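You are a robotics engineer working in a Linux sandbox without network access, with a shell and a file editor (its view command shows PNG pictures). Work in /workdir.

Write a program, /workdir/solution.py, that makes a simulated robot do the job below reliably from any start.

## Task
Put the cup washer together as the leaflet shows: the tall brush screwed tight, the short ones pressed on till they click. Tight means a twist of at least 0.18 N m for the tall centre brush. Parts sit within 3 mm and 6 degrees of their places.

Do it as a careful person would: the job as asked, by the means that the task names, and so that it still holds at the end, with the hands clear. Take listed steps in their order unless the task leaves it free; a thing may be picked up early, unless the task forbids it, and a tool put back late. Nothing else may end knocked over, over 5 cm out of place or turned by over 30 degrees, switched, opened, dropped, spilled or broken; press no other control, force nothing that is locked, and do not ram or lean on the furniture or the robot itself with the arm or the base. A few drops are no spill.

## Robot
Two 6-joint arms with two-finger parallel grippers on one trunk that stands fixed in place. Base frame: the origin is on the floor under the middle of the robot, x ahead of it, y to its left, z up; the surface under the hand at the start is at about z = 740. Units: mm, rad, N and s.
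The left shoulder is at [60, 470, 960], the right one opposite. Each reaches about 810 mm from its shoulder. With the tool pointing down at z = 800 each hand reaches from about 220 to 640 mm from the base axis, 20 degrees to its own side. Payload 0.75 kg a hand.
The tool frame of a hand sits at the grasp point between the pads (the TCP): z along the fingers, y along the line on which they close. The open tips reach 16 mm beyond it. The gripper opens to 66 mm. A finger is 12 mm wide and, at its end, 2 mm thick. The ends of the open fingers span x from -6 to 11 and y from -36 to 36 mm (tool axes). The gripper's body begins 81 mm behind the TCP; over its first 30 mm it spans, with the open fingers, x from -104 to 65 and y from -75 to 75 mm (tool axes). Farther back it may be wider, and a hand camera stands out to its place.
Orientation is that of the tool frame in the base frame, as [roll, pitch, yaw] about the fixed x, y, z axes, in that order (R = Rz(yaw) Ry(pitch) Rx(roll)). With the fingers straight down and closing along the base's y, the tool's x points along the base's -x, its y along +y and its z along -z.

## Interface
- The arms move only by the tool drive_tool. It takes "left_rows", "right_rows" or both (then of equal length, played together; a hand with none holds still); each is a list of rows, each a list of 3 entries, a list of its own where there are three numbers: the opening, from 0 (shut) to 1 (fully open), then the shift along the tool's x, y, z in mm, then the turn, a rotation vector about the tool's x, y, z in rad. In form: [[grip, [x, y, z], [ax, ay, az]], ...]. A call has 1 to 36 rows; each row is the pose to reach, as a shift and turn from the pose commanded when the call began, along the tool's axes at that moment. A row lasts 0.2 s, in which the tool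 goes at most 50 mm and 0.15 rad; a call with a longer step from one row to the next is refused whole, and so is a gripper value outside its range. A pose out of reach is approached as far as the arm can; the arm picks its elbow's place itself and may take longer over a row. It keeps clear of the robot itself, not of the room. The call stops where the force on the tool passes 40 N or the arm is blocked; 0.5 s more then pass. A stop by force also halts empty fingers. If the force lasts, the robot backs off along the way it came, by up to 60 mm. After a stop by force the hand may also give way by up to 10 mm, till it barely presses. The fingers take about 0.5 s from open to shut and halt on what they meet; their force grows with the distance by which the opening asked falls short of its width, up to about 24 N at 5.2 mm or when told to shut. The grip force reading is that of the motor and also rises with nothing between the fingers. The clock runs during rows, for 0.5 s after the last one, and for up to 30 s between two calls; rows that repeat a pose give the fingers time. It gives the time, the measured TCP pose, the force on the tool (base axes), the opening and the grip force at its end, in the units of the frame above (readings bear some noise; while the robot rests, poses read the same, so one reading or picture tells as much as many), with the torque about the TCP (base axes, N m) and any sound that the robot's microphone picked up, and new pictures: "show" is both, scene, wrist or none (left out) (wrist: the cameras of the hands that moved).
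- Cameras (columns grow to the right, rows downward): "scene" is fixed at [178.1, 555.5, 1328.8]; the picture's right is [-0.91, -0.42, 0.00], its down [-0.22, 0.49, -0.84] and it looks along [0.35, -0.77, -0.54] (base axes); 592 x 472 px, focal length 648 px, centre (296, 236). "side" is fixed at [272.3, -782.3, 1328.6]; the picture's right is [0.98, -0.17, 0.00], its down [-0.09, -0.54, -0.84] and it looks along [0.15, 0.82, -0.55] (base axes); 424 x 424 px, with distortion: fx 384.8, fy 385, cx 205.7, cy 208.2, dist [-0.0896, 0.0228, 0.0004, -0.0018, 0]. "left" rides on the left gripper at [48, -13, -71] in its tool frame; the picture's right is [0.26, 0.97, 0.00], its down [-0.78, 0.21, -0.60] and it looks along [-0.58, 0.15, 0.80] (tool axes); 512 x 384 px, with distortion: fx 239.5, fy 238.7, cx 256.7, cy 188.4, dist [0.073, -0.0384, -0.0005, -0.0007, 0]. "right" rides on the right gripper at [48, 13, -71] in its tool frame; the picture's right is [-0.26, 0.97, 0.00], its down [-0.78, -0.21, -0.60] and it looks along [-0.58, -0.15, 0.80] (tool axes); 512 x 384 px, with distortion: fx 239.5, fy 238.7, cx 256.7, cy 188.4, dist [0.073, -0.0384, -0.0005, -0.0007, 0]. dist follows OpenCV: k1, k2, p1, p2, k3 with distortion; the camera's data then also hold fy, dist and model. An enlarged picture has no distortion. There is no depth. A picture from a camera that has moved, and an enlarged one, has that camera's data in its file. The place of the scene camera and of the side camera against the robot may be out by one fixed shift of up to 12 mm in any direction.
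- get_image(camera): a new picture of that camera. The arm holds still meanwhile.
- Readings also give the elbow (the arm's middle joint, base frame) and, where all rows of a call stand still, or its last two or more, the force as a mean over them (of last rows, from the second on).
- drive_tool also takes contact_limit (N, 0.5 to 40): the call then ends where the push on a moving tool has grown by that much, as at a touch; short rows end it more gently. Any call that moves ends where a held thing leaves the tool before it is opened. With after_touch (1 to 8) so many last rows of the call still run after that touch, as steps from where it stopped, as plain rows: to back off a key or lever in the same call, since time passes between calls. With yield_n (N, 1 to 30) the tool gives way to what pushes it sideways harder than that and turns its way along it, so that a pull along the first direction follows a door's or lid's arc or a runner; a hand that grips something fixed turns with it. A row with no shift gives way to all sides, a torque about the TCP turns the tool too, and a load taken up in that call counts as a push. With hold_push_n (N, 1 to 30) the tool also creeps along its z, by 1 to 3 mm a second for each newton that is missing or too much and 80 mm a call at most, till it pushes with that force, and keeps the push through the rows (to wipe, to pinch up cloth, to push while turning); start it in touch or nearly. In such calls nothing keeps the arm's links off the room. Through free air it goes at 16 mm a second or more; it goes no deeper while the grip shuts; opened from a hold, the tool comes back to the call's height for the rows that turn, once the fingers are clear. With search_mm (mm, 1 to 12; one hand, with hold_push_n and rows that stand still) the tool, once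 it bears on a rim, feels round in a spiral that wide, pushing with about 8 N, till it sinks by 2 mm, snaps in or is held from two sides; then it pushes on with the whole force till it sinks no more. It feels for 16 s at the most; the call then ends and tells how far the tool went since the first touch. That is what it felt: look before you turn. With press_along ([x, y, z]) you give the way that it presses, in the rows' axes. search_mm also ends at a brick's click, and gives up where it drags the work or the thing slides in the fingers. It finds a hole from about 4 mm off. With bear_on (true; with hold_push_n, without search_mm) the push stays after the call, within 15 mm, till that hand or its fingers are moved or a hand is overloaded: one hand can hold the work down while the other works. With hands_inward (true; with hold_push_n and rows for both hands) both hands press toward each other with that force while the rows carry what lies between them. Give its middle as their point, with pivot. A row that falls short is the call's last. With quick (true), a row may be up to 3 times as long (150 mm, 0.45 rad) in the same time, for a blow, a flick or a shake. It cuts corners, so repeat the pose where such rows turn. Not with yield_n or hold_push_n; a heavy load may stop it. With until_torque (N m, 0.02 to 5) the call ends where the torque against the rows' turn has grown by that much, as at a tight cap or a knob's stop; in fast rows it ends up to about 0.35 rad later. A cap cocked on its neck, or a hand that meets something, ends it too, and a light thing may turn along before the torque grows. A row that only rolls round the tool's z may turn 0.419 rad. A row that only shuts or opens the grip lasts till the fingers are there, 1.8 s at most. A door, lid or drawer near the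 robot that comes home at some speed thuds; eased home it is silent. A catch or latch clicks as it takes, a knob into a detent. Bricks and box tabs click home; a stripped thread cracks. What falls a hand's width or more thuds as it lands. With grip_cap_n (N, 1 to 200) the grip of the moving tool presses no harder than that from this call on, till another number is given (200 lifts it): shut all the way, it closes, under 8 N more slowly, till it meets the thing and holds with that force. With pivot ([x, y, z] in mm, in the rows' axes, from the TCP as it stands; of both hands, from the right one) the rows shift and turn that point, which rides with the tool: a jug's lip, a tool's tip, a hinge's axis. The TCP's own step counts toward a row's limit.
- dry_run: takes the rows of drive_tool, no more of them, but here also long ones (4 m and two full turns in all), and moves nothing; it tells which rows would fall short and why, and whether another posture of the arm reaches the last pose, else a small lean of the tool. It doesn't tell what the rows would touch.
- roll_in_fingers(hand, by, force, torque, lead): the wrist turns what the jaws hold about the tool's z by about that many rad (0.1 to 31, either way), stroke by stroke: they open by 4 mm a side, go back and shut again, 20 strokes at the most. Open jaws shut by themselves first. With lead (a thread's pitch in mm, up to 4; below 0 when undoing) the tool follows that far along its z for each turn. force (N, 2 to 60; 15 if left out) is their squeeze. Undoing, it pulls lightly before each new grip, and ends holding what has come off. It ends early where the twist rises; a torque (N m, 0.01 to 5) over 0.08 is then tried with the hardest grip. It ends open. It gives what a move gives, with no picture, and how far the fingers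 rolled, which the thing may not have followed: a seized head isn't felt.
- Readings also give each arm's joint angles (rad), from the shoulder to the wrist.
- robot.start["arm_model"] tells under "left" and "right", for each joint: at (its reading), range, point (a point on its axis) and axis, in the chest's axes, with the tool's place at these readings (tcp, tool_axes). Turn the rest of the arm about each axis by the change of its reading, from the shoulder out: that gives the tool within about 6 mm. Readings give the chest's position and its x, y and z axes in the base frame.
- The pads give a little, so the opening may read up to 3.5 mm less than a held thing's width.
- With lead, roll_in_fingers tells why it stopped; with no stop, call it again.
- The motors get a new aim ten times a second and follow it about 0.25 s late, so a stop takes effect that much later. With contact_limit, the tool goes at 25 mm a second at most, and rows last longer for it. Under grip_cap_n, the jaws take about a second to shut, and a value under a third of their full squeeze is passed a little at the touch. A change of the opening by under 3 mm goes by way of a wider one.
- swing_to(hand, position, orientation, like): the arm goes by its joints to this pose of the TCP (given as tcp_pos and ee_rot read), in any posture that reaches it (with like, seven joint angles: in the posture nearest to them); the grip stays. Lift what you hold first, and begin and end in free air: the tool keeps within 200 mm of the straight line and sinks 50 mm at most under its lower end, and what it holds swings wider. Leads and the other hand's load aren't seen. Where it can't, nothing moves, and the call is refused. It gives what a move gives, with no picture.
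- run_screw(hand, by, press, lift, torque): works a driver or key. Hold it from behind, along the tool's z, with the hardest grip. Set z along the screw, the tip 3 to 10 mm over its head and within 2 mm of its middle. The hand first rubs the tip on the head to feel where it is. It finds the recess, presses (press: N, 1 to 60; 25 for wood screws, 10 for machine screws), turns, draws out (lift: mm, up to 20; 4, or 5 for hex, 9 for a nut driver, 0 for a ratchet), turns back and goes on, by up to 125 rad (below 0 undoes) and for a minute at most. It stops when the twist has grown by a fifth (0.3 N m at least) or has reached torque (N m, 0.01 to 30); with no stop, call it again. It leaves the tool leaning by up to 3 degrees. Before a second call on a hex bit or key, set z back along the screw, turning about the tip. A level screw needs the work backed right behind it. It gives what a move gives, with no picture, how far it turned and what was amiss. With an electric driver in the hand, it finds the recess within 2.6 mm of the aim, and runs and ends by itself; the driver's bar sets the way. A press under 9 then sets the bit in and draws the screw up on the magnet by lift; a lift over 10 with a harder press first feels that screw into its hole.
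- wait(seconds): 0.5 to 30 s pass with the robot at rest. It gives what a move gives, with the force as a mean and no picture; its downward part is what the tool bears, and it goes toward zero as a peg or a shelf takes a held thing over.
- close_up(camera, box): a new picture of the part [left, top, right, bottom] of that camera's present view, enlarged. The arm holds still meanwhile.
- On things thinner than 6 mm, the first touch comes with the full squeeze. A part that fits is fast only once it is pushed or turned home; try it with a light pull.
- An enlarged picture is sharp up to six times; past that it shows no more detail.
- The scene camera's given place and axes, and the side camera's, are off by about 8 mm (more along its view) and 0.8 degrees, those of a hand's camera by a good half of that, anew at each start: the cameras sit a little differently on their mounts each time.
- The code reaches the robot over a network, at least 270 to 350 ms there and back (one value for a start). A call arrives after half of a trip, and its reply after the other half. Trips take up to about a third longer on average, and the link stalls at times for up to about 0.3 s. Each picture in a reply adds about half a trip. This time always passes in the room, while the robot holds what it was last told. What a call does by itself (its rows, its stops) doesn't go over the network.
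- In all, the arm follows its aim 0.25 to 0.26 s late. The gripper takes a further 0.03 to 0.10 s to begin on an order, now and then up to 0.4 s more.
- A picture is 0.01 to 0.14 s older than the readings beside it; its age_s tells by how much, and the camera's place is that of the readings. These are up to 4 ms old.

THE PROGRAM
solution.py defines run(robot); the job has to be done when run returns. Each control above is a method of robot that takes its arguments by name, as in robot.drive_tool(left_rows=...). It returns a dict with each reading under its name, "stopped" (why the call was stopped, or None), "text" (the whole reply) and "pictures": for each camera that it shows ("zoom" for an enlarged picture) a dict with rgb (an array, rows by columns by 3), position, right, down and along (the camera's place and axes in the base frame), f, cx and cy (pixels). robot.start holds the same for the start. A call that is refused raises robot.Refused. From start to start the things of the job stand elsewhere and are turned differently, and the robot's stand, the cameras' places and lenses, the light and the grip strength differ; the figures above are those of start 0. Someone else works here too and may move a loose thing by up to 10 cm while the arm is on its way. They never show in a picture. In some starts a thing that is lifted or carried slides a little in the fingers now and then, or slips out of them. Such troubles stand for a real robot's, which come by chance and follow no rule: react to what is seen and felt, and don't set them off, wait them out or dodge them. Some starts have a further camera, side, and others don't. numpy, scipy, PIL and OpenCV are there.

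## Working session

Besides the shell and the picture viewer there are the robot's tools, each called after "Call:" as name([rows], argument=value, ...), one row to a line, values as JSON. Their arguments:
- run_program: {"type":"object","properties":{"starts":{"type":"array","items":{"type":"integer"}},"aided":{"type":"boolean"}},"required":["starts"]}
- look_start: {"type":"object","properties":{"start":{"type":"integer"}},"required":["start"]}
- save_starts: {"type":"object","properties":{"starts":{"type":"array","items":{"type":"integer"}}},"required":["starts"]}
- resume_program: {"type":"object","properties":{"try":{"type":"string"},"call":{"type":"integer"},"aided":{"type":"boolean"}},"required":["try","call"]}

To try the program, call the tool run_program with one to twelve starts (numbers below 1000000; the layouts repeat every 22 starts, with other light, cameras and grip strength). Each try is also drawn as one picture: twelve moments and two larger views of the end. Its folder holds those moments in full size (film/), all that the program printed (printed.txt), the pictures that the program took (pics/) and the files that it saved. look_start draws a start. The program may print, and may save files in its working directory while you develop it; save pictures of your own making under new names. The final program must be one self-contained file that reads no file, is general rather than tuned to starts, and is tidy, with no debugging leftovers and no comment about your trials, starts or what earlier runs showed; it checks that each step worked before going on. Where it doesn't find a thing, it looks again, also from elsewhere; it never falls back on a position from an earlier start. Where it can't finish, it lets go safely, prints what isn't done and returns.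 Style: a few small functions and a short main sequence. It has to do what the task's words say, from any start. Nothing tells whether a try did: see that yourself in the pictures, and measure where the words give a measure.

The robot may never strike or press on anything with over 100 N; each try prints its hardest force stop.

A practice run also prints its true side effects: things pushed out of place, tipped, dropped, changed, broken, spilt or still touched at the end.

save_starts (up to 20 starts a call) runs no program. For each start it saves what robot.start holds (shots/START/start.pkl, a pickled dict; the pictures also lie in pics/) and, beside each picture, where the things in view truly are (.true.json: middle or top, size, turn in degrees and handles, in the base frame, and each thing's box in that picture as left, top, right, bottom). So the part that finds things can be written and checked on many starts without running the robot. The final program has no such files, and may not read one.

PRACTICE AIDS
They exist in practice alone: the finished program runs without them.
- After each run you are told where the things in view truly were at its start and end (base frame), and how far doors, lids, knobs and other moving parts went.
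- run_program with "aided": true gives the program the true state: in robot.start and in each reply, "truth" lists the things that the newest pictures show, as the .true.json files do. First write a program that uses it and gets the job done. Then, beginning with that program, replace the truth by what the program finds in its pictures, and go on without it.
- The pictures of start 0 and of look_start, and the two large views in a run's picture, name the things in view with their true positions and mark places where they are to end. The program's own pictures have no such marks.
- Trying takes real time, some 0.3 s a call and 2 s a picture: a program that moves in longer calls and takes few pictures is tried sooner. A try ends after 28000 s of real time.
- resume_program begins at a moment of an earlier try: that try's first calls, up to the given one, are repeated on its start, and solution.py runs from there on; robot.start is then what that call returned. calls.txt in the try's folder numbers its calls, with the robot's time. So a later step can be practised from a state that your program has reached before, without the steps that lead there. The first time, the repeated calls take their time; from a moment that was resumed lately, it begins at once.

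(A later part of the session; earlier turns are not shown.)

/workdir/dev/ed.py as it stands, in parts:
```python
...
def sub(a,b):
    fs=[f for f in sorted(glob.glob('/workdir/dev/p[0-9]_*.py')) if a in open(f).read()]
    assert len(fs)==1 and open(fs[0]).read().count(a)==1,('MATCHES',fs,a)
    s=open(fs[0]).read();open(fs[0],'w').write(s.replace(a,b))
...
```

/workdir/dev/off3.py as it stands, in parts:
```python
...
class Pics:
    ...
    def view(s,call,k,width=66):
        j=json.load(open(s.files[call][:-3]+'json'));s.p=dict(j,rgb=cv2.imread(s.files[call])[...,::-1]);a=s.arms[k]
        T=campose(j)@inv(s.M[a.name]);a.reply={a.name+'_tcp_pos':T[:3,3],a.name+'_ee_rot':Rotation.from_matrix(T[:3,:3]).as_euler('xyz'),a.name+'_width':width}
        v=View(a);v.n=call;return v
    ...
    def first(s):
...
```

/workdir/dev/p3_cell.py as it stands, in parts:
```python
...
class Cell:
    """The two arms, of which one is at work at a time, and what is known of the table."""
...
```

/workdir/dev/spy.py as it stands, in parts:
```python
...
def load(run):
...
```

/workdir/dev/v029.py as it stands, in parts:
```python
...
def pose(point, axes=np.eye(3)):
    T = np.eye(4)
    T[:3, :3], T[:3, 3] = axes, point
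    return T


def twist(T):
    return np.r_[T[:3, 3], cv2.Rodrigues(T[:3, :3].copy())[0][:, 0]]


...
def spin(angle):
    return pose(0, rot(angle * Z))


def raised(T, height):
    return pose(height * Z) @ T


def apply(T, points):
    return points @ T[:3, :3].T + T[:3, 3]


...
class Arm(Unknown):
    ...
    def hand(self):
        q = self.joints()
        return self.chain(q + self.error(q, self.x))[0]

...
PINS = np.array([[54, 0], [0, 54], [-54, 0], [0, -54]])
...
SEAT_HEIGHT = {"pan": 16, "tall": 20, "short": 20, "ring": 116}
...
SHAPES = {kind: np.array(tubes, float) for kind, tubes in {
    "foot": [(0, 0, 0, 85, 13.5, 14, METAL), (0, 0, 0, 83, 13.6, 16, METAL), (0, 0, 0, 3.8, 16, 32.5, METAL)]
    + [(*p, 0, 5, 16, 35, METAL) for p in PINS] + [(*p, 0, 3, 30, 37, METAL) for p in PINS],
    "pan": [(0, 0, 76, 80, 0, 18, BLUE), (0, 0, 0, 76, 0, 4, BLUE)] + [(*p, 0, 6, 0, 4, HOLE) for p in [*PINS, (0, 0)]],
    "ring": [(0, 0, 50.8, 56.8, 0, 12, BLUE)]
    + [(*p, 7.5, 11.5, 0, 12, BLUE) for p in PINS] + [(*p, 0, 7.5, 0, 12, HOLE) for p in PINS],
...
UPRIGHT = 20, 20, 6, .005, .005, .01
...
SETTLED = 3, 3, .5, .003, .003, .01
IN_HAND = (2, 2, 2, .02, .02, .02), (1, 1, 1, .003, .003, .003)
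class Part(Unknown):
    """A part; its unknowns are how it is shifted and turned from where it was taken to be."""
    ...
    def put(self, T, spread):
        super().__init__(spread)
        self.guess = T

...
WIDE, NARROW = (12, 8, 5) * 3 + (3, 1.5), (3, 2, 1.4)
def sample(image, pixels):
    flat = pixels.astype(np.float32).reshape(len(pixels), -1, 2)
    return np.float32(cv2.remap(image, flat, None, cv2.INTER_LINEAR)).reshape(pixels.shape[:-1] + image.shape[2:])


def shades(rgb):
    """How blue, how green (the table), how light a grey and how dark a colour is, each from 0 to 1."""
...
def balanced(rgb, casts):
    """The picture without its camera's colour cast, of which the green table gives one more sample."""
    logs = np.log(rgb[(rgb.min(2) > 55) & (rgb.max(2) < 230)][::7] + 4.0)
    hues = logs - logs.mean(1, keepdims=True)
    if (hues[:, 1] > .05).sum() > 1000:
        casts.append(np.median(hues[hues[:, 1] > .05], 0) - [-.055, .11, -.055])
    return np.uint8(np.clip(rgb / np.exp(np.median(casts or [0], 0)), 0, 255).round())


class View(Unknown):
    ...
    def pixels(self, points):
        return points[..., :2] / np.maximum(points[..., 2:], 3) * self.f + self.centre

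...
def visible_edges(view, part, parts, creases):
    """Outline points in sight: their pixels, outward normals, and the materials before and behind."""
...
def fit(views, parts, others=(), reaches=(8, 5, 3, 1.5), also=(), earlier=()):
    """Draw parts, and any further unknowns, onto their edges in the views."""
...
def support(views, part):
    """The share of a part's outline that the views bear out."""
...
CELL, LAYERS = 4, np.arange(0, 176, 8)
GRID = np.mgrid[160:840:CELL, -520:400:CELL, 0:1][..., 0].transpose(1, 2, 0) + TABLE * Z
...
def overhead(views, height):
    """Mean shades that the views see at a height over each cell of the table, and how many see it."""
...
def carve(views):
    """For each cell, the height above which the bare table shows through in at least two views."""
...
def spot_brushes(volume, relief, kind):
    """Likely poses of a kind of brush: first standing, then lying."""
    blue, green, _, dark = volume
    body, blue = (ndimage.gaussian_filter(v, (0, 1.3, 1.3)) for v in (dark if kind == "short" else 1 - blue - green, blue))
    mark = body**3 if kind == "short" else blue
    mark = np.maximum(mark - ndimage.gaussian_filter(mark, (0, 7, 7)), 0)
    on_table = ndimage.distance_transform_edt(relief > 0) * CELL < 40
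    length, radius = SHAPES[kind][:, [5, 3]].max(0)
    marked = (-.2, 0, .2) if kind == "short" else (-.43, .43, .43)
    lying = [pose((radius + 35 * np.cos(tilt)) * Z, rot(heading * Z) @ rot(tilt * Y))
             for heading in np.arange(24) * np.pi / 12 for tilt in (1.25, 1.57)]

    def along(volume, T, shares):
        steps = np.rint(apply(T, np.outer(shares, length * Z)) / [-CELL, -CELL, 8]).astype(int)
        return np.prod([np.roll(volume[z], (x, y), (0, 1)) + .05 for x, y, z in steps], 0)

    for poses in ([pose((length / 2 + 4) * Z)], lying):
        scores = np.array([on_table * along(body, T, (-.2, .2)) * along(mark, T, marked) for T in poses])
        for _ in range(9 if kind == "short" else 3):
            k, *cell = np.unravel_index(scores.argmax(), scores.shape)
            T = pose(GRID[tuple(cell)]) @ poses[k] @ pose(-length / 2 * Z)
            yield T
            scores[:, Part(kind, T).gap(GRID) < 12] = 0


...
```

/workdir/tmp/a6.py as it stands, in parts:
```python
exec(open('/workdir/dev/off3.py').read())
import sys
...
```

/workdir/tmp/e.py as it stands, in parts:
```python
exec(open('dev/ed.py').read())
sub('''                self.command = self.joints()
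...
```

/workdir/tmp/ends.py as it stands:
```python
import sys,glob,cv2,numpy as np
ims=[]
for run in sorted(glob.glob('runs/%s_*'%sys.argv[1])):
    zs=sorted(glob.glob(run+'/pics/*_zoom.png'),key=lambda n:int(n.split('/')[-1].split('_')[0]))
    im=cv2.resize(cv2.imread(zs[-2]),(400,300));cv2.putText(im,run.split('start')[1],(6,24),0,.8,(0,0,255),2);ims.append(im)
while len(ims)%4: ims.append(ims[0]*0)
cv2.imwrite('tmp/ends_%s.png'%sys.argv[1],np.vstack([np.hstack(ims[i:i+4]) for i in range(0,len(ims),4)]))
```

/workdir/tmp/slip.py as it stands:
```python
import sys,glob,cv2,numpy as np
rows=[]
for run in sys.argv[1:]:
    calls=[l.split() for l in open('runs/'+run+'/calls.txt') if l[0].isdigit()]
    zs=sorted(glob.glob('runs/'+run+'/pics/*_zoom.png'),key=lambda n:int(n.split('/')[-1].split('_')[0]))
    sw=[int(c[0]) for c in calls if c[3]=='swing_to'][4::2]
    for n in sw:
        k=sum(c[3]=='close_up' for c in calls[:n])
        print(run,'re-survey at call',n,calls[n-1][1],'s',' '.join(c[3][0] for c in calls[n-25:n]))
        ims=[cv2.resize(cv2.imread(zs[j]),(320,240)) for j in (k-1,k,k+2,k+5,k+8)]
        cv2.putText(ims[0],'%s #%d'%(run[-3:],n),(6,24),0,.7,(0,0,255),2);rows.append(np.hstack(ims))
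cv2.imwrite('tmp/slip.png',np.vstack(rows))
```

```bash
cd /workdir && python tmp/slip.py 033_start883 && cat dev/off3.py && python - <<'E'
import cv2
im=cv2.imread('/workdir/tmp/slip.png')
import numpy as np
t=[im[i*240:(i+1)*240,:320] for i in range(im.shape[0]//240)]
while len(t)%4: t.append(t[0]*0)
cv2.imwrite('/workdir/tmp/slip.png',np.vstack([np.hstack(t[i:i+4]) for i in range(0,len(t),4)]))
E
```

```text
033_start883 re-survey at call 220 548.0 s d d d d d c d d d d d d d d d d d d d d d d d d s
033_start883 re-survey at call 358 918.6 s d d d d d c d d d d d d d d d d d d d d d d d d s
033_start883 re-survey at call 507 1318.9 s d d d d d c d d d d d d d d d d d d d d d d d d s
033_start883 re-survey at call 668 1749.5 s d d d d d c d d d d d d d d d d d d d d d d d d s
033_start883 re-survey at call 836 2204.6 s d d d d d c d d d d d d d d d d d d d d d d d d s
033_start883 re-survey at call 1016 2683.2 s d d d d d c d d d d d d d d d d d d d d d d d d s
033_start883 re-survey at call 1203 3187.1 s d d d d d c d d d d d d d d d d d d d d d d d d s
033_start883 re-survey at call 1402 3737.3 s d d d d d c d d d d d d d d d d d d d d d d d d s
# offline views of an UNAIDED run, rebuilt from pics/*.json
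exec(open('/workdir/dev/off2.py').read())
import json,glob
def campose(j): return pose(j['position'],Rotation.from_matrix(np.array([j['right'],j['down'],j['along']]).T).as_matrix())
def mounts():
    f='/workdir/tmp/mounts.pkl'
    if not os.path.exists(f):
        R=spy.Replay('/workdir/runs/022_start235');M={'left':[],'right':[]};A={n:Arm(R,n) for n in M}
        for name,kw,r in R.calls:
            if name!='close_up': last=r;continue
            a=A[kw['camera']];a.reply=last
            M[a.name].append(twist(inv(a.mount)@inv(a.reading())@campose(json.load(open(r['pictures']['zoom']['file'][:-3]+'json')))))
        for n in M: print(n,np.median(M[n],0),np.std(M[n],0))
        pickle.dump({n:A[n].mount@nudge(np.median(M[n],0)) for n in M},open(f,'wb'))
    return pickle.load(open(f,'rb'))
class Pics:
    Refused=KeyError
    def __init__(s,run):
        s.run=run;s.start=pickle.load(open('/workdir/shots/%s/start.pkl'%run.split('start')[1],'rb'));s.M=mounts()
        calls=[int(l.split()[0]) for l in open(run+'/calls.txt') if 'close_up' in l]
        s.files=dict(zip(calls,sorted(glob.glob(run+'/pics/*_zoom.png'),key=lambda n:int(n.split('/')[-1].split('_')[0]))))
        s.arms=[Arm(s,n) for n in('left','right')]
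    def close_up(s,**k): return {'pictures':{'zoom':s.p}}
    def view(s,call,k,width=66):
        j=json.load(open(s.files[call][:-3]+'json'));s.p=dict(j,rgb=cv2.imread(s.files[call])[...,::-1]);a=s.arms[k]
        T=campose(j)@inv(s.M[a.name]);a.reply={a.name+'_tcp_pos':T[:3,3],a.name+'_ee_rot':Rotation.from_matrix(T[:3,:3]).as_euler('xyz'),a.name+'_width':width}
        v=View(a);v.n=call;return v
    def survey(s,lo): return [s.view(c,i//16) for i,c in enumerate([c for c in s.files if c>lo][:32])]
    def first(s):
        V=s.survey(0);f='/workdir/tmp/cal_%s.pkl'%s.run.split('/')[-1]
        if not os.path.exists(f):
            calibrate(s.arms,V);pickle.dump(([a.x for a in s.arms],[v.x for v in V]),open(f,'wb'))
        A,B=pickle.load(open(f,'rb'))
        for a,x in zip(s.arms,A): a.x=x
        for v,x in zip(V,B): v.x=x;v.place();v.edges={}
        return V
```

View /workdir/tmp/slip.png

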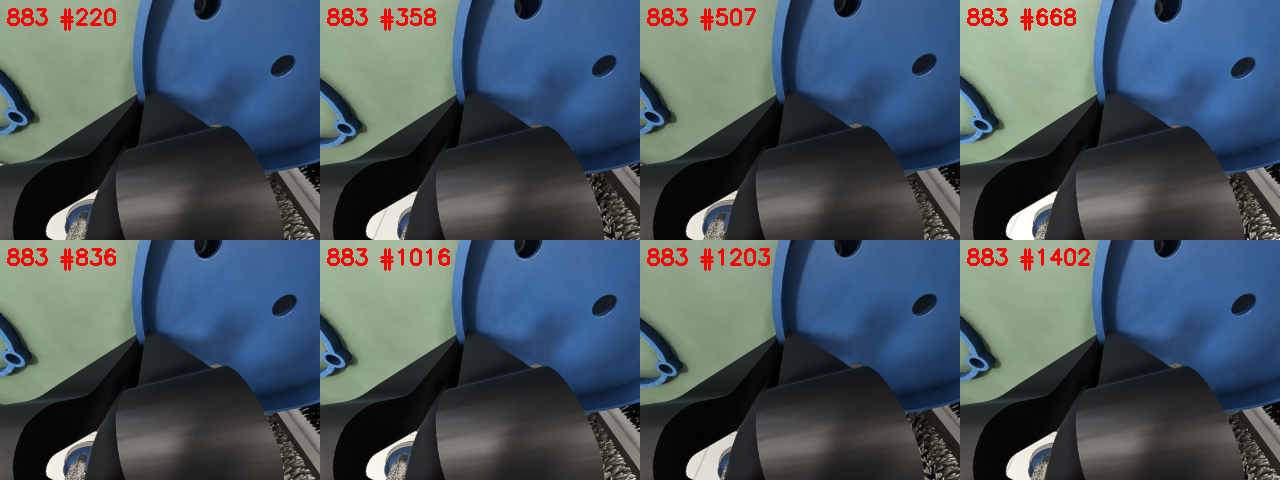

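Call:
save_starts(starts=[883,882,893])

```text
shots/883: start.pkl, pics/000_scene.true.json, pics/000_right.true.json, pics/000_left.true.json, pics/000_side.true.json
shots/882: start.pkl, pics/000_scene.true.json, pics/000_right.true.json, pics/000_left.true.json, pics/000_side.true.json
shots/893: start.pkl, pics/000_scene.true.json, pics/000_right.true.json, pics/000_left.true.json, pics/000_side.true.json
```

```bash
cd /workdir && python - <<'E'
import glob,re
for run in sorted(glob.glob('runs/0[23][02]_*/out.txt')):
    step=None;o={};prev=''
    for l in open(run):
        m=re.search(r'STEP (\w+)',l)
        if m: step=m[1]
        if 'refit 1 foot' in l and 'refit 1' in prev and l.split()[0]==prev.split()[0]:
            o.setdefault(step,[]).append(float(re.search(r'sup (\S+)',l)[1]))
        prev=l
    print(run[5:-8],'pan',o.get('pan'),{k:min(v) for k,v in o.items() if k!='pan'})
E
```

```text
020_start12 pan [0.69, 0.75] {'tall': 0.52, 'short': 0.49, 'ring': 0.56}
020_start13 pan [0.78, 0.75] {'tall': 0.57, 'short': 0.43, 'ring': 0.6}
020_start14 pan [0.7, 0.77] {'tall': 0.56, 'short': 0.49, 'ring': 0.56}
020_start15 pan [0.7, 0.76] {'tall': 0.6, 'short': 0.5, 'ring': 0.65}
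020_start16 pan [0.39, 0.57] {'tall': 0.59, 'short': 0.56, 'ring': 0.52}
020_start17 pan [0.48, 0.6] {'tall': 0.54, 'short': 0.5, 'ring': 0.58}
020_start18 pan [0.73, 0.74] {'tall': 0.57, 'short': 0.59, 'ring': 0.61}
020_start19 pan [0.63, 0.62] {'tall': 0.66, 'short': 0.53, 'ring': 0.54}
020_start29 pan [0.79, 0.77] {'tall': 0.51, 'short': 0.53, 'ring': 0.64}
020_start31 pan [0.55, 0.64] {'tall': 0.6, 'short': 0.46, 'ring': 0.53}
020_start4 pan [0.39, 0.6] {'tall': 0.53, 'short': 0.46, 'ring': 0.62}
020_start6 pan [0.59, 0.66] {'tall': 0.63, 'short': 0.52, 'ring': 0.64}
022_start111 pan [0.63, 0.7] {'tall': 0.47, 'short': 0.48, 'ring': 0.49}
022_start223 pan [0.63, 0.66] {'tall': 0.44, 'short': 0.38, 'ring': 0.63}
022_start224 pan [0.61, 0.67, 0.62] {'tall': 0.47, 'short': 0.52, 'ring': 0.63}
022_start226 pan [0.58, 0.64] {'tall': 0.58, 'short': 0.57, 'ring': 0.6}
022_start227 pan [0.69, 0.71] {'tall': 0.59, 'short': 0.57, 'ring': 0.64}
022_start229 pan [0.68, 0.74, 0.74] {'tall': 0.55, 'short': 0.5, 'ring': 0.6}
022_start231 pan [0.61, 0.7] {'tall': 0.5, 'short': 0.43, 'ring': 0.6}
022_start233 pan [0.67, 0.75] {'tall': 0.52, 'short': 0.41, 'ring': 0.59}
022_start234 pan [0.68, 0.71] {'tall': 0.53, 'short': 0.5, 'ring': 0.47}
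022_start235 pan [0.63, 0.69] {'tall': 0.66, 'short': 0.52, 'ring': 0.62}
022_start237 pan [0.67, 0.67] {'tall': 0.62, 'short': 0.5, 'ring': 0.57}
022_start239 pan [0.1, 0.72, 0.77] {'tall': 0.55, 'short': 0.52, 'ring': 0.66}
030_start443 pan [0.73, 0.78] {'tall': 0.58, 'short': 0.51, 'ring': 0.68}
030_start448 pan [0.52, 0.68] {'tall': 0.55, 'short': 0.54, 'ring': 0.66}
030_start449 pan [0.59, 0.69] {'tall': 0.51, 'short': 0.43, 'ring': 0.53}
030_start451 pan [0.6, 0.57] {'tall': 0.48, 'short': 0.42, 'ring': 0.58}
030_start456 pan [0.71, 0.69] {'tall': 0.54, 'short': 0.54, 'ring': 0.62}
030_start557 pan [0.62, 0.68] {'tall': 0.55, 'short': 0.51, 'ring': 0.65}
```

```bash
cd /workdir && export OMP_NUM_THREADS=1 OPENBLAS_NUM_THREADS=1 && cat > tmp/b1.py <<'E'
exec(open('/workdir/dev/off3.py').read())
np.set_printoptions(precision=1,suppress=True)
P=Pics('/workdir/runs/033_start883');V=P.first()
c=Cell(P);c.arms=P.arms
cs=[n for n in P.files if 100<n<220];print(cs)
W=[P.view(n,1) for n in cs[-6:-3]]
foot=Part('foot',pose([345,-66,740.])@spin(np.radians(-91)));fit(W,[foot],[],(10,6,4,2,1.2));print(foot.middle,support(W,foot))
v=P.view(cs[-1],1,2.2);h=P.arms[1].hand();print(h.round(2))
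pan=Part('pan',raised(foot.T,58),IN_HAND[0]);fit([v],[pan],[foot],(6,4,2,1.2));print(pan.middle,support([v],pan))
foot.put(foot.T,SETTLED);fit([v],[foot],[pan],(6,4,2,1.2));print(foot.middle,support([v],foot),foot in v.edges and v.edges[foot].sought,len(visible_edges(v,foot,[foot,pan],True)[0]))
E
timeout 550 python tmp/b1.py
```

```text
[125, 128, 131, 136, 138, 178, 181, 184, 189, 191, 201]
[345.  -67.4 758.9] 0.8078024963058406
[[  -0.7   -0.7   -0.   400.9]
 [  -0.7    0.7   -0.  -122.9]
 [   0.    -0.    -1.   821.9]
 [   0.     0.     0.     1. ]]
[345.3 -68.2 806.9] 0.27249798823406524
[344.5 -67.6 758.9] 0.2 0.0 18
```

```bash
cd /workdir && export OMP_NUM_THREADS=1 OPENBLAS_NUM_THREADS=1 && python tmp/slip.py 033_start893 && cat > tmp/b2.py <<'E'
exec(open('/workdir/dev/off3.py').read())
np.set_printoptions(precision=1,suppress=True)
P=Pics('/workdir/runs/033_start882');V=P.first()
volume, relief = np.stack([overhead(V, h)[0] for h in LAYERS], 1), carve(V)
G=list(spot_brushes(volume,relief,'short'))
for T in G[:9]:
    p=Part('short',T,UPRIGHT);m=p.middle;fit(V,[p],[],WIDE);print(m,p.middle,round(support(V,p),2))
for xy in ([223,168],[335,205],[504,200],[559,113]):
    p=Part('short',pose([*xy,740.]),UPRIGHT);fit(V,[p],[],WIDE);print('true',xy,p.middle,round(support(V,p),2),sum(p in v.edges for v in V))
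E
timeout 550 python tmp/b2.py
```

```text
033_start893 re-survey at call 111 300.0 s c d c d c d d d d c d c d d d d d d d d d d d d s
033_start893 re-survey at call 592 1387.7 s c d d d d d d d d d d d d d d c d d c d d c d d s
033_start893 re-survey at call 705 1692.5 s d d c d d c d d d d c d c d d d d d d d d d d d s
033_start893 re-survey at call 867 2106.6 s d d c d d d d d d c d c d d d d d d d d d d d d s
033_start893 re-survey at call 984 2425.8 s d c d d d d d d c d c d d d d d d d d d d d d d s
[180. 104. 802.] [189.5 116.1 798.5] 0.12
[500. 252. 802.] [503.5 244.9 791. ] 0.09
[232. 172. 802.] [221.7 168.8 798.4] 0.39
[512. 200. 802.] [502.3 206.9 797.4] 0.37
[564. 224. 802.] [565.6 230.7 805. ] 0.11
[328. 196. 802.] [333.1 208.3 797.7] 0.32
[508. 284. 802.] [510.6 285.5 799.5] 0.09
[668. 360. 802.] [663.8 352.2 797.9] 0.07
[180. 136. 802.] [190.  143.7 799.4] 0.11
true [223, 168] [221.7 168.8 798.3] 0.39 12
true [335, 205] [333.1 208.3 797.7] 0.32 17
true [504, 200] [502.3 206.9 797.4] 0.36 21
true [559, 113] [559.4 120.7 797. ] 0.35 25
```

View /workdir/tmp/slip.png

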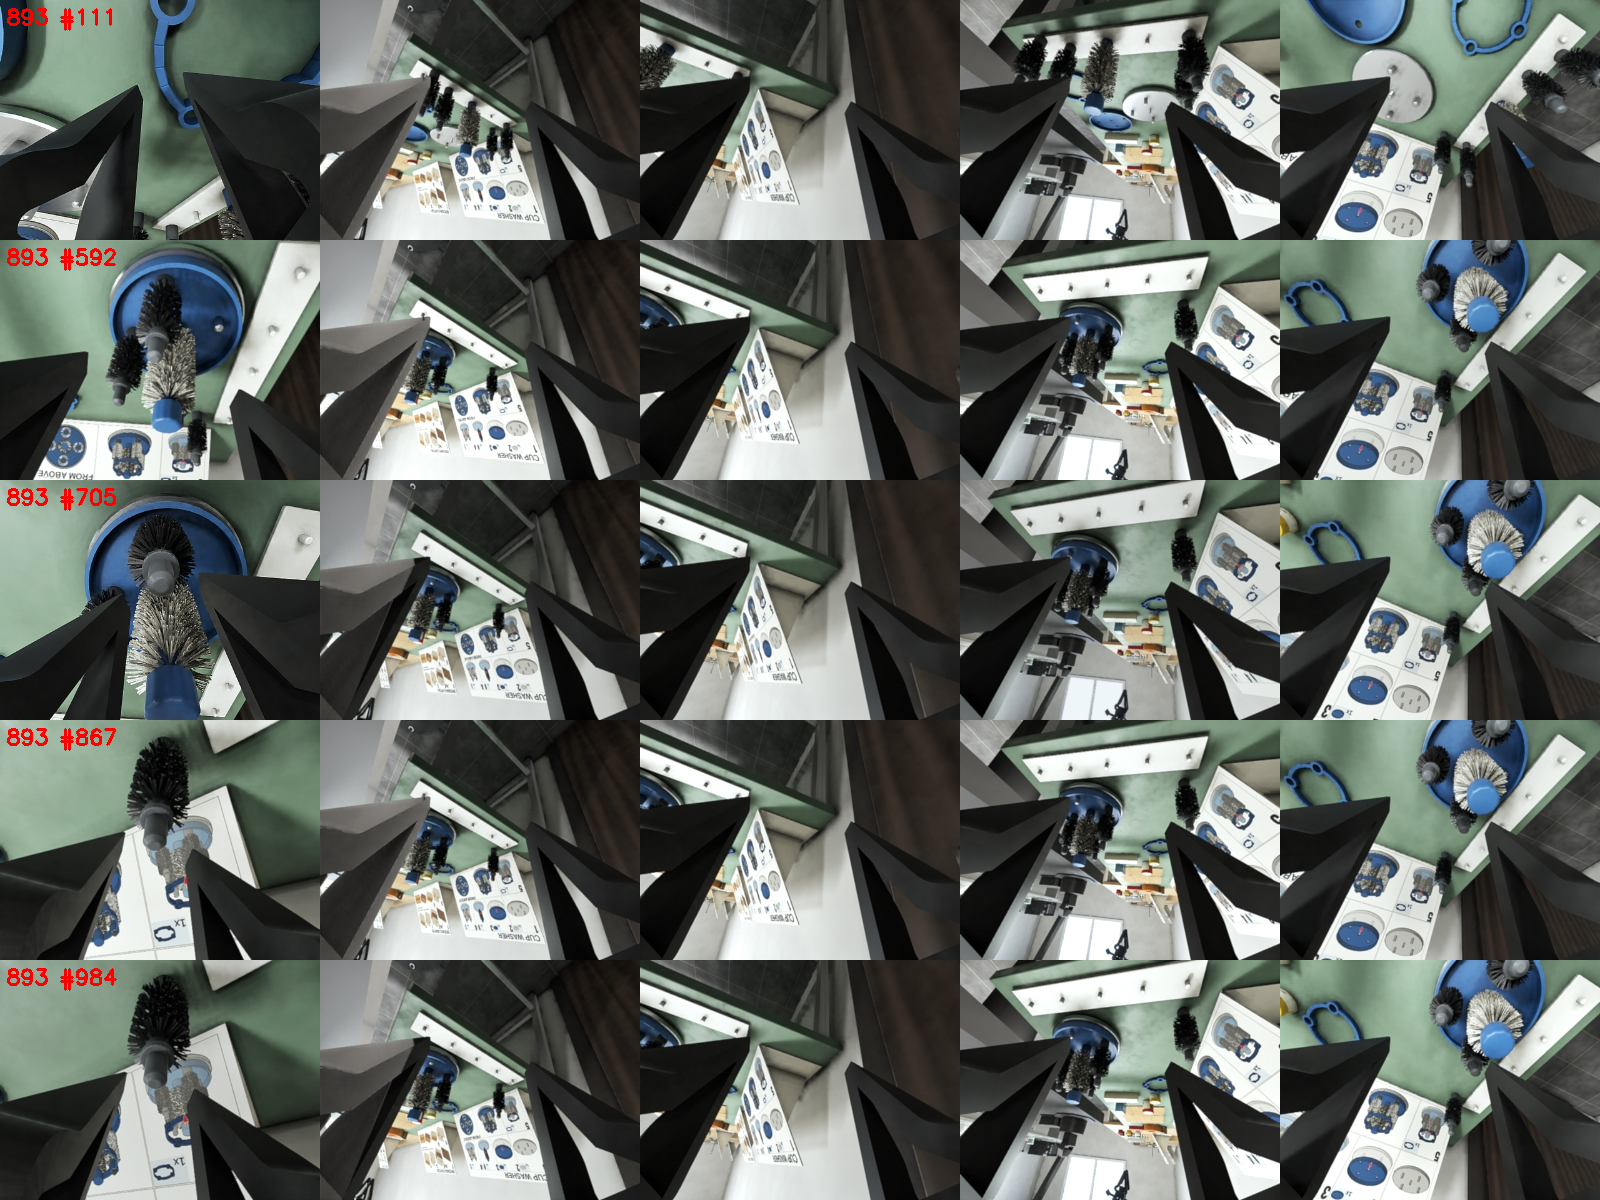

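```bash
cd /workdir && export OMP_NUM_THREADS=1 OPENBLAS_NUM_THREADS=1 && cat dev/ed.py && python - <<'E'
exec(open('dev/ed.py').read())
sub('for _ in range(9 if kind == "short" else 3):','for _ in range(20 if kind == "short" else 4):')
E
cat > tmp/b2.py <<'E'
exec(open('/workdir/dev/off3.py').read())
np.set_printoptions(precision=1,suppress=True)
P=Pics('/workdir/runs/033_start882');V=P.first()
volume, relief = np.stack([overhead(V, h)[0] for h in LAYERS], 1), carve(V)
G=list(spot_brushes(volume,relief,'short'))
print([T[:2,3].round().astype(int).tolist() for T in G[:20]])
dark=volume[3][7];on=ndimage.distance_transform_edt(relief > 0) * CELL < 40
im=np.hstack([np.uint8(np.clip(relief*1.5,0,255)),np.uint8(dark*255),np.uint8(dark*255*on)])
cv2.imwrite('/workdir/tmp/b2.png',cv2.resize(im,None,fx=2,fy=2))
E
cat > tmp/b3.py <<'E'
exec(open('/workdir/dev/off3.py').read())
np.set_printoptions(precision=1,suppress=True)
P=Pics('/workdir/runs/033_start893');V=P.first()
cs=[n for n in P.files if n<592][-3:];print(cs)
W=[P.view(n,1) for n in cs]
T=pose([322,5,740.])@spin(np.radians(-77))
foot=Part('foot',T)
def add(kind,x,y):
    z=SEAT_HEIGHT[kind];foot.tubes=np.vstack([foot.tubes,SHAPES[kind]+[x,y,0,0,z,z,0]])
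add('pan',0,0);add('tall',0,0)
pin=lambda xy:min(PINS,key=lambda p:norm(apply(T,np.r_[p,0])[:2]-xy))
add('short',*pin([334,-48]));add('short',*pin([374,17]))
seat=pose([*pin([269,-7]),20]);b=Part('short',foot.T@seat)
fit(W,[foot],[b],(8,5,3));foot.put(foot.T,SETTLED)
b.put(foot.T@seat,(5,5,8,.02,.02,.02));fit(W,[b,foot],[],(6,4,2,1.2))
print(foot.middle,b.middle-Part('short',foot.T@seat).middle,twist(inv(foot.T@seat)@b.T)*[1,1,1,57,57,57],support(W,b),support(W,foot))
E
timeout 550 python tmp/b2.py & timeout 550 python tmp/b3.py; wait
```

```text
import glob
def sub(a,b):
    fs=[f for f in sorted(glob.glob('/workdir/dev/p[0-9]_*.py')) if a in open(f).read()]
    assert len(fs)==1 and open(fs[0]).read().count(a)==1,('MATCHES',fs,a)
    s=open(fs[0]).read();open(fs[0],'w').write(s.replace(a,b))
def span(a,z,b):
    f,=[f for f in sorted(glob.glob('/workdir/dev/p[0-9]_*.py')) if a in open(f).read()]
    s=open(f).read();i=s.index(a);j=s.index(z,i) if z else len(s);open(f,'w').write(s[:i]+b+s[j:])
[[180, 104], [500, 252], [232, 172], [512, 200], [564, 224], [328, 196], [508, 284], [668, 360], [180, 136], [168, 240], [556, 124], [572, 256], [184, 72], [324, 244], [640, 280], [488, 220], [516, 316], [628, 384], [576, 288], [212, 116]]
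[583, 586, 589]
[324.7   9.5 823.1] [-1.2 -0.1  1. ] [-0.6 -0.9  1.   0.2  0.5 -0.2] 0.32062010340615626 0.2676461640080942
```

View /workdir/tmp/b2.png

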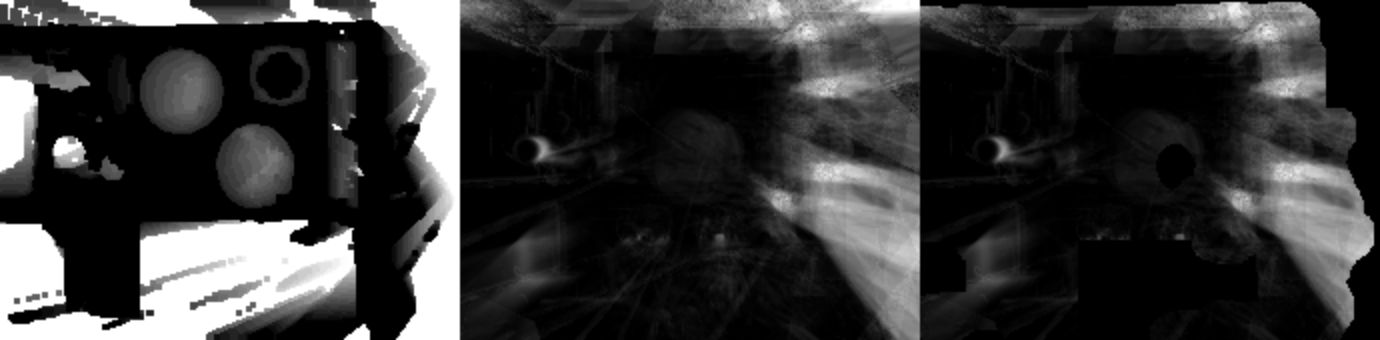

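```bash
cd /workdir && export OMP_NUM_THREADS=1 OPENBLAS_NUM_THREADS=1 && nproc && sed -i "s#s.start=pickle.load(open('/workdir/shots/%s/start.pkl'%run.split('start')\[1\],'rb'))#n=run.split('start')[1];s.start=pickle.load(open('/workdir/shots/%s/start.pkl'%(n if os.path.exists('/workdir/shots/'+n) else 882),'rb'))#" dev/off3.py && cat > tmp/b4.py <<'E'
exec(open('/workdir/dev/off3.py').read())
cv2.setNumThreads(1)
run=sys.argv[1];P=Pics('/workdir/runs/'+run);V=P.first()
np.save('/workdir/tmp/relief_%s.npy'%run,carve(V))
E
cat > tmp/b5.py <<'E'
import numpy as np,cv2,glob,sys
t=[]
for f in sorted(glob.glob('/workdir/tmp/relief_03*.npy')):
    r=np.load(f);im=np.dstack([np.uint8(np.clip(r*1.2+50,0,255))]*3);im[r==0]=(0,110,0);cv2.putText(im,f.split('start')[1][:-4],(3,160),0,.5,(0,0,255),2);t.append(im)
while len(t)%6: t.append(t[0]*0)
cv2.imwrite('/workdir/tmp/b5.png',np.vstack([np.hstack(t[i:i+6]) for i in range(0,len(t),6)]))
E
ls runs | grep "^03[123]" | timeout 570 xargs -P $(nproc) -n1 python tmp/b4.py; python tmp/b5.py; ls tmp/relief_03* | wc -l
```

```text
1
24
```

View /workdir/tmp/b5.png

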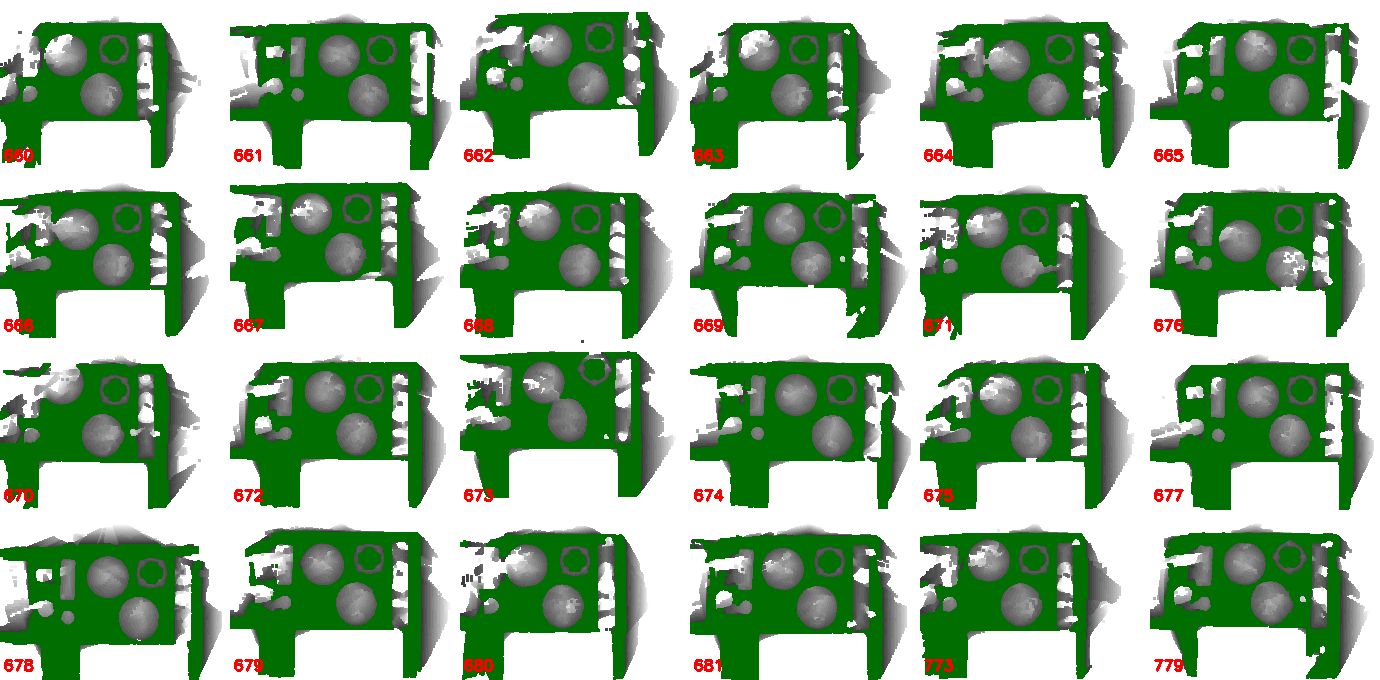

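```bash
cd /workdir && export OMP_NUM_THREADS=1 OPENBLAS_NUM_THREADS=1 && cat > tmp/b6.py <<'E'
exec(open('/workdir/dev/off3.py').read())
np.set_printoptions(precision=3,suppress=True)
rows=[]
for run in ('033_start882','031_start662'):
    P=Pics('/workdir/runs/'+run);V=P.first()
    print(run,[np.median(a.casts,0) for a in P.arms]);print(np.array(P.arms[0].casts)[:6].tolist().__repr__()[:0],np.array(P.arms[0].casts)[:6])
    ks=(0,1,3,6,7)
    rows.append(np.hstack([cv2.resize(V[k].rgb[...,::-1],(280,210)) for k in ks]))
    rows.append(np.hstack([cv2.resize(np.dstack([np.uint8(255*shades(V[k].rgb)[1]*V[k].open)]*3),(280,210)) for k in ks]))
cv2.imwrite('/workdir/tmp/b6.png',np.vstack(rows))
E
python tmp/b6.py; ls runs | grep "^033" | timeout 500 xargs -n1 python tmp/b4.py; sed -i "s/relief_03\*/relief_033*/" tmp/b5.py; python tmp/b5.py
```

```text
033_start882 [array([-0.055, -0.013,  0.044]), array([-0.015,  0.019, -0.005])]
 [[-0.047 -0.017  0.043]
 [ 0.005 -0.041  0.035]
 [ 0.01  -0.041  0.035]
 [ 0.017 -0.049  0.035]
 [-0.028 -0.033  0.034]
 [-0.05  -0.017  0.051]]
031_start662 [array([ 0.084, -0.023, -0.065]), array([ 0.045,  0.005, -0.049])]
 [[ 0.084 -0.023 -0.062]
 [ 0.09  -0.03  -0.065]
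 [ 0.092 -0.037 -0.059]
 [ 0.096 -0.041 -0.057]
 [ 0.09  -0.032 -0.065]
 [ 0.09  -0.035 -0.06 ]]
```

View /workdir/tmp/b6.png

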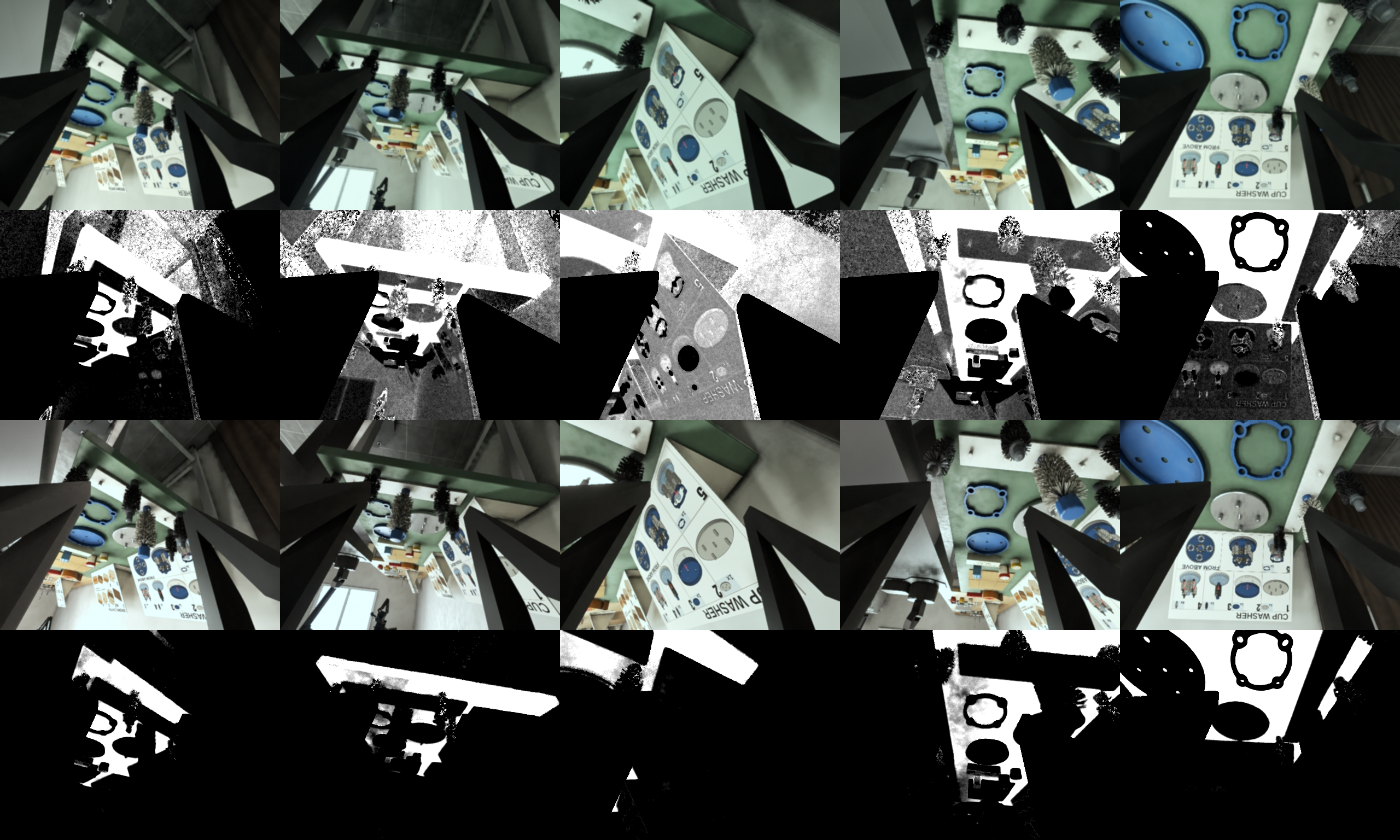

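View /workdir/tmp/b5.png

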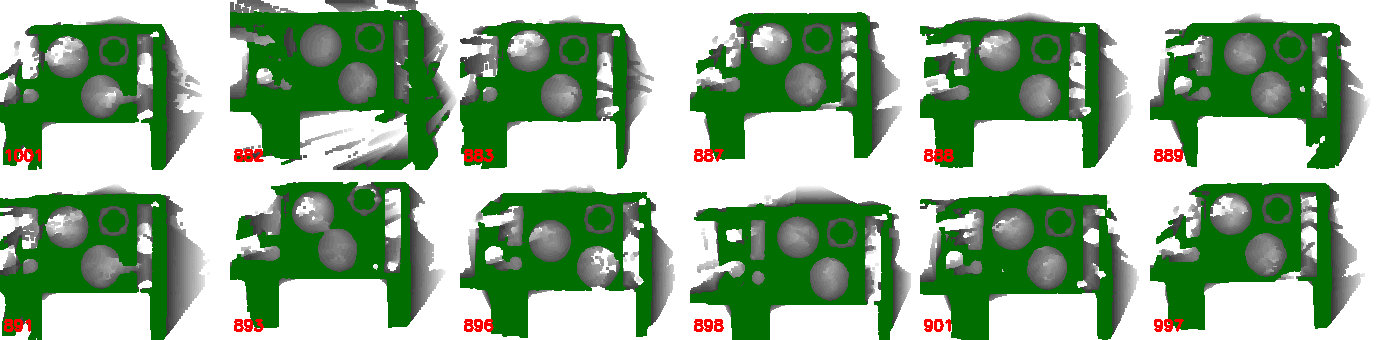

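```bash
cd /workdir && export OMP_NUM_THREADS=1 OPENBLAS_NUM_THREADS=1 && cat > tmp/b7.py <<'E'
exec(open('/workdir/dev/off3.py').read())
out={}
for f in sorted(glob.glob('/workdir/tmp/relief_03*.npy')):
    run=f.split('relief_')[1][:-4];P=Pics('/workdir/runs/'+run);V=P.first();r=np.load(f)
    ok=(ndimage.distance_transform_edt(r==0)>4)&(GRID[...,0]>300)&(GRID[...,0]<600)&(GRID[...,1]<20)&(GRID[...,1]>-300);pts=GRID[ok]
    for k in (0,1):
        H,tr=[],[]
        for v in V[16*k:16*k+16]:
            rgb=cv2.GaussianBlur(np.float32(cv2.imread(P.files[v.n])[...,::-1]),(0,0),.8)
            logs=np.log(rgb[(rgb.min(2)>55)&(rgb.max(2)<230)][::7]+4.0);H.append(np.float16(logs-logs.mean(1,keepdims=True)))
            px=v.pixels(apply(v.back,pts));l=np.log(sample(rgb,px)[sample(v.open,px)>0]+4);tr.append(l-l.mean(1,keepdims=True))
        out[run,k]=H,np.median(np.vstack(tr),0)
pickle.dump(out,open('/workdir/tmp/hues.pkl','wb'))
E
python tmp/b7.py; cat > tmp/b8.py <<'E'
import pickle,numpy as np
np.set_printoptions(precision=3,suppress=True,linewidth=200)
D=pickle.load(open('/workdir/tmp/hues.pkl','rb'));T=np.array([t for H,t in D.values()])
print('table hue',T.mean(0),T.std(0),T.min(0),T.max(0))
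def old(h):
    m=h[:,1]>.05
    if m.sum()>1000: return np.median(h[m],0)
def top(n,d,floor):
    def f(h):
        if len(h)<=1000: return
        m=h[:,1]>max(floor,np.sort(h[:,1])[-n]-d)
        if m.sum()>1000: return np.median(h[m],0)
    return f
def two(n,d,floor):
    def f(h):
        if len(h)<=1000: return
        g=h[:,1]-np.maximum(np.abs(h[:,0]-h[:,2])-.25,0)
        m=g>max(floor,np.sort(g)[-n]-d)
        if m.sum()>n: return np.median(h[m],0)
    return f
for name,f in [('old',old)]+[('top%s'%(a,),top(*a)) for a in ((500,.04,.05),(500,.05,.03),(1000,.03,.03))]+[('two%s'%(a,),two(*a)) for a in ((500,.04,.03),(500,.05,.03),(300,.05,.03),(300,.06,.03),(800,.04,.03))]:
    E=[]
    for (run,k),(H,t) in D.items():
        c=[];e=[]
        for h in H:
            s=f(np.float32(h))
            if s is not None: c.append(s)
            e.append((np.median(c,0) if c else np.array([-.055,.11,-.055]))-t)
        E.append(e)
    E=np.array(E);g=E[...,1];rb=E[...,0]-E[...,2]
    print('%-22s green err mean %.3f sd %.3f min %.3f max %.3f | last: mean %.3f min %.3f max %.3f | r-b max %.3f'%(name,g.mean(),g.std(),g.min(),g.max(),g[:,-1].mean(),g[:,-1].min(),g[:,-1].max(),abs(rb).max()))
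E
python tmp/b8.py
```

```text
table hue [-0.051  0.11  -0.058] [0.035 0.014 0.035] [-0.12   0.072 -0.141] [0.027 0.139 0.026]
old                    green err mean -0.006 sd 0.010 min -0.068 max 0.019 | last: mean -0.004 min -0.040 max 0.011 | r-b max 0.107
top(500, 0.04, 0.05)   green err mean 0.000 sd 0.008 min -0.043 max 0.023 | last: mean 0.003 min -0.008 max 0.018 | r-b max 0.107
top(500, 0.05, 0.03)   green err mean -0.003 sd 0.010 min -0.064 max 0.019 | last: mean 0.000 min -0.013 max 0.014 | r-b max 0.107
top(1000, 0.03, 0.03)  green err mean -0.002 sd 0.012 min -0.071 max 0.023 | last: mean 0.003 min -0.010 max 0.019 | r-b max 0.107
two(500, 0.04, 0.03)   green err mean -0.000 sd 0.008 min -0.038 max 0.023 | last: mean 0.002 min -0.007 max 0.018 | r-b max 0.017
two(500, 0.05, 0.03)   green err mean -0.003 sd 0.009 min -0.058 max 0.017 | last: mean 0.000 min -0.013 max 0.014 | r-b max 0.038
two(300, 0.05, 0.03)   green err mean -0.001 sd 0.008 min -0.031 max 0.022 | last: mean 0.001 min -0.011 max 0.016 | r-b max 0.015
two(300, 0.06, 0.03)   green err mean -0.003 sd 0.009 min -0.053 max 0.014 | last: mean -0.001 min -0.015 max 0.010 | r-b max 0.030
two(800, 0.04, 0.03)   green err mean -0.003 sd 0.010 min -0.071 max 0.022 | last: mean 0.001 min -0.012 max 0.016 | r-b max 0.062
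```

```bash
cd /workdir && export OMP_NUM_THREADS=1 OPENBLAS_NUM_THREADS=1 && sed -i 's/W=\[P.view(n,1) for n in cs\]/W=[P.view(n,0) for n in cs]/' tmp/b3.py && python tmp/b3.py && python - <<'E'
exec(open('dev/ed.py').read())
sub('''of which the green table gives one more sample."""''','''of which the table, its greenest part, gives one more sample."""''')
sub('''    if (hues[:, 1] > .05).sum() > 1000:
        casts.append(np.median(hues[hues[:, 1] > .05], 0) - [-.055, .11, -.055])
''','''    green = hues[:, 1] - (np.abs(hues[:, 0] - hues[:, 2]) - .25).clip(0)
    table = hues[green > np.sort(green)[:-300].max(initial=.1) - .05]
    if len(table) > 300:
        casts.append(np.median(table, 0) - [-.055, .11, -.055])
''')
E
sed -i 's/(800,.04,.03))\]/(300,.05,.05))]/' tmp/b8.py; python tmp/b8.py | tail -1; rm tmp/cal_033_start882.pkl; python tmp/b2.py; python tmp/b4.py 033_start882; python - <<'E'
import numpy as np
from scipy import ndimage
r=np.load('/workdir/tmp/relief_033_start882.npy');print('room beyond the rack',4*ndimage.distance_transform_edt(r==0)[:,(200+520)//4:].max())
E
cat > tmp/b9.py <<'E'
exec(open('/workdir/dev/off3.py').read())
np.set_printoptions(precision=3,suppress=True)
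for run in ('033_start882','033_start893','031_start661'):
    P=Pics('/workdir/runs/'+run);c=[]
    for f in P.files.values(): balanced(cv2.GaussianBlur(np.float32(cv2.imread(f)[...,::-1]),(0,0),.8),c)
    print(run,len(P.files),len(c),np.percentile(np.array(c)[:,1],[0,5,15,50,85,100]))
E
python tmp/b9.py
```

```text
[583, 586, 589]
[324.1   6.9 823.4] [-0.  -0.2 -0.2] [ 0.1  0.1 -0.2  0.2  0.1  0. ] 0.433616246687122 0.664934384497222
two(300, 0.05, 0.05)   green err mean -0.001 sd 0.008 min -0.027 max 0.022 | last: mean 0.001 min -0.011 max 0.016 | r-b max 0.015
[[340, 204], [228, 172], [508, 200], [180, 104], [556, 124], [500, 252], [176, 136], [172, 232], [564, 228], [508, 284], [184, 52], [324, 232], [188, -348], [192, -416], [572, 260], [564, 196], [192, -448], [192, -384], [192, -484], [648, 256]]
room beyond the rack 32.984845004941285
033_start882 125 125 [-0.003  0.01   0.015  0.026  0.037  0.045]
033_start893 280 280 [-0.02  -0.016 -0.009  0.003  0.01   0.026]
031_start661 93 93 [-0.027 -0.019 -0.015 -0.001  0.009  0.023]
```

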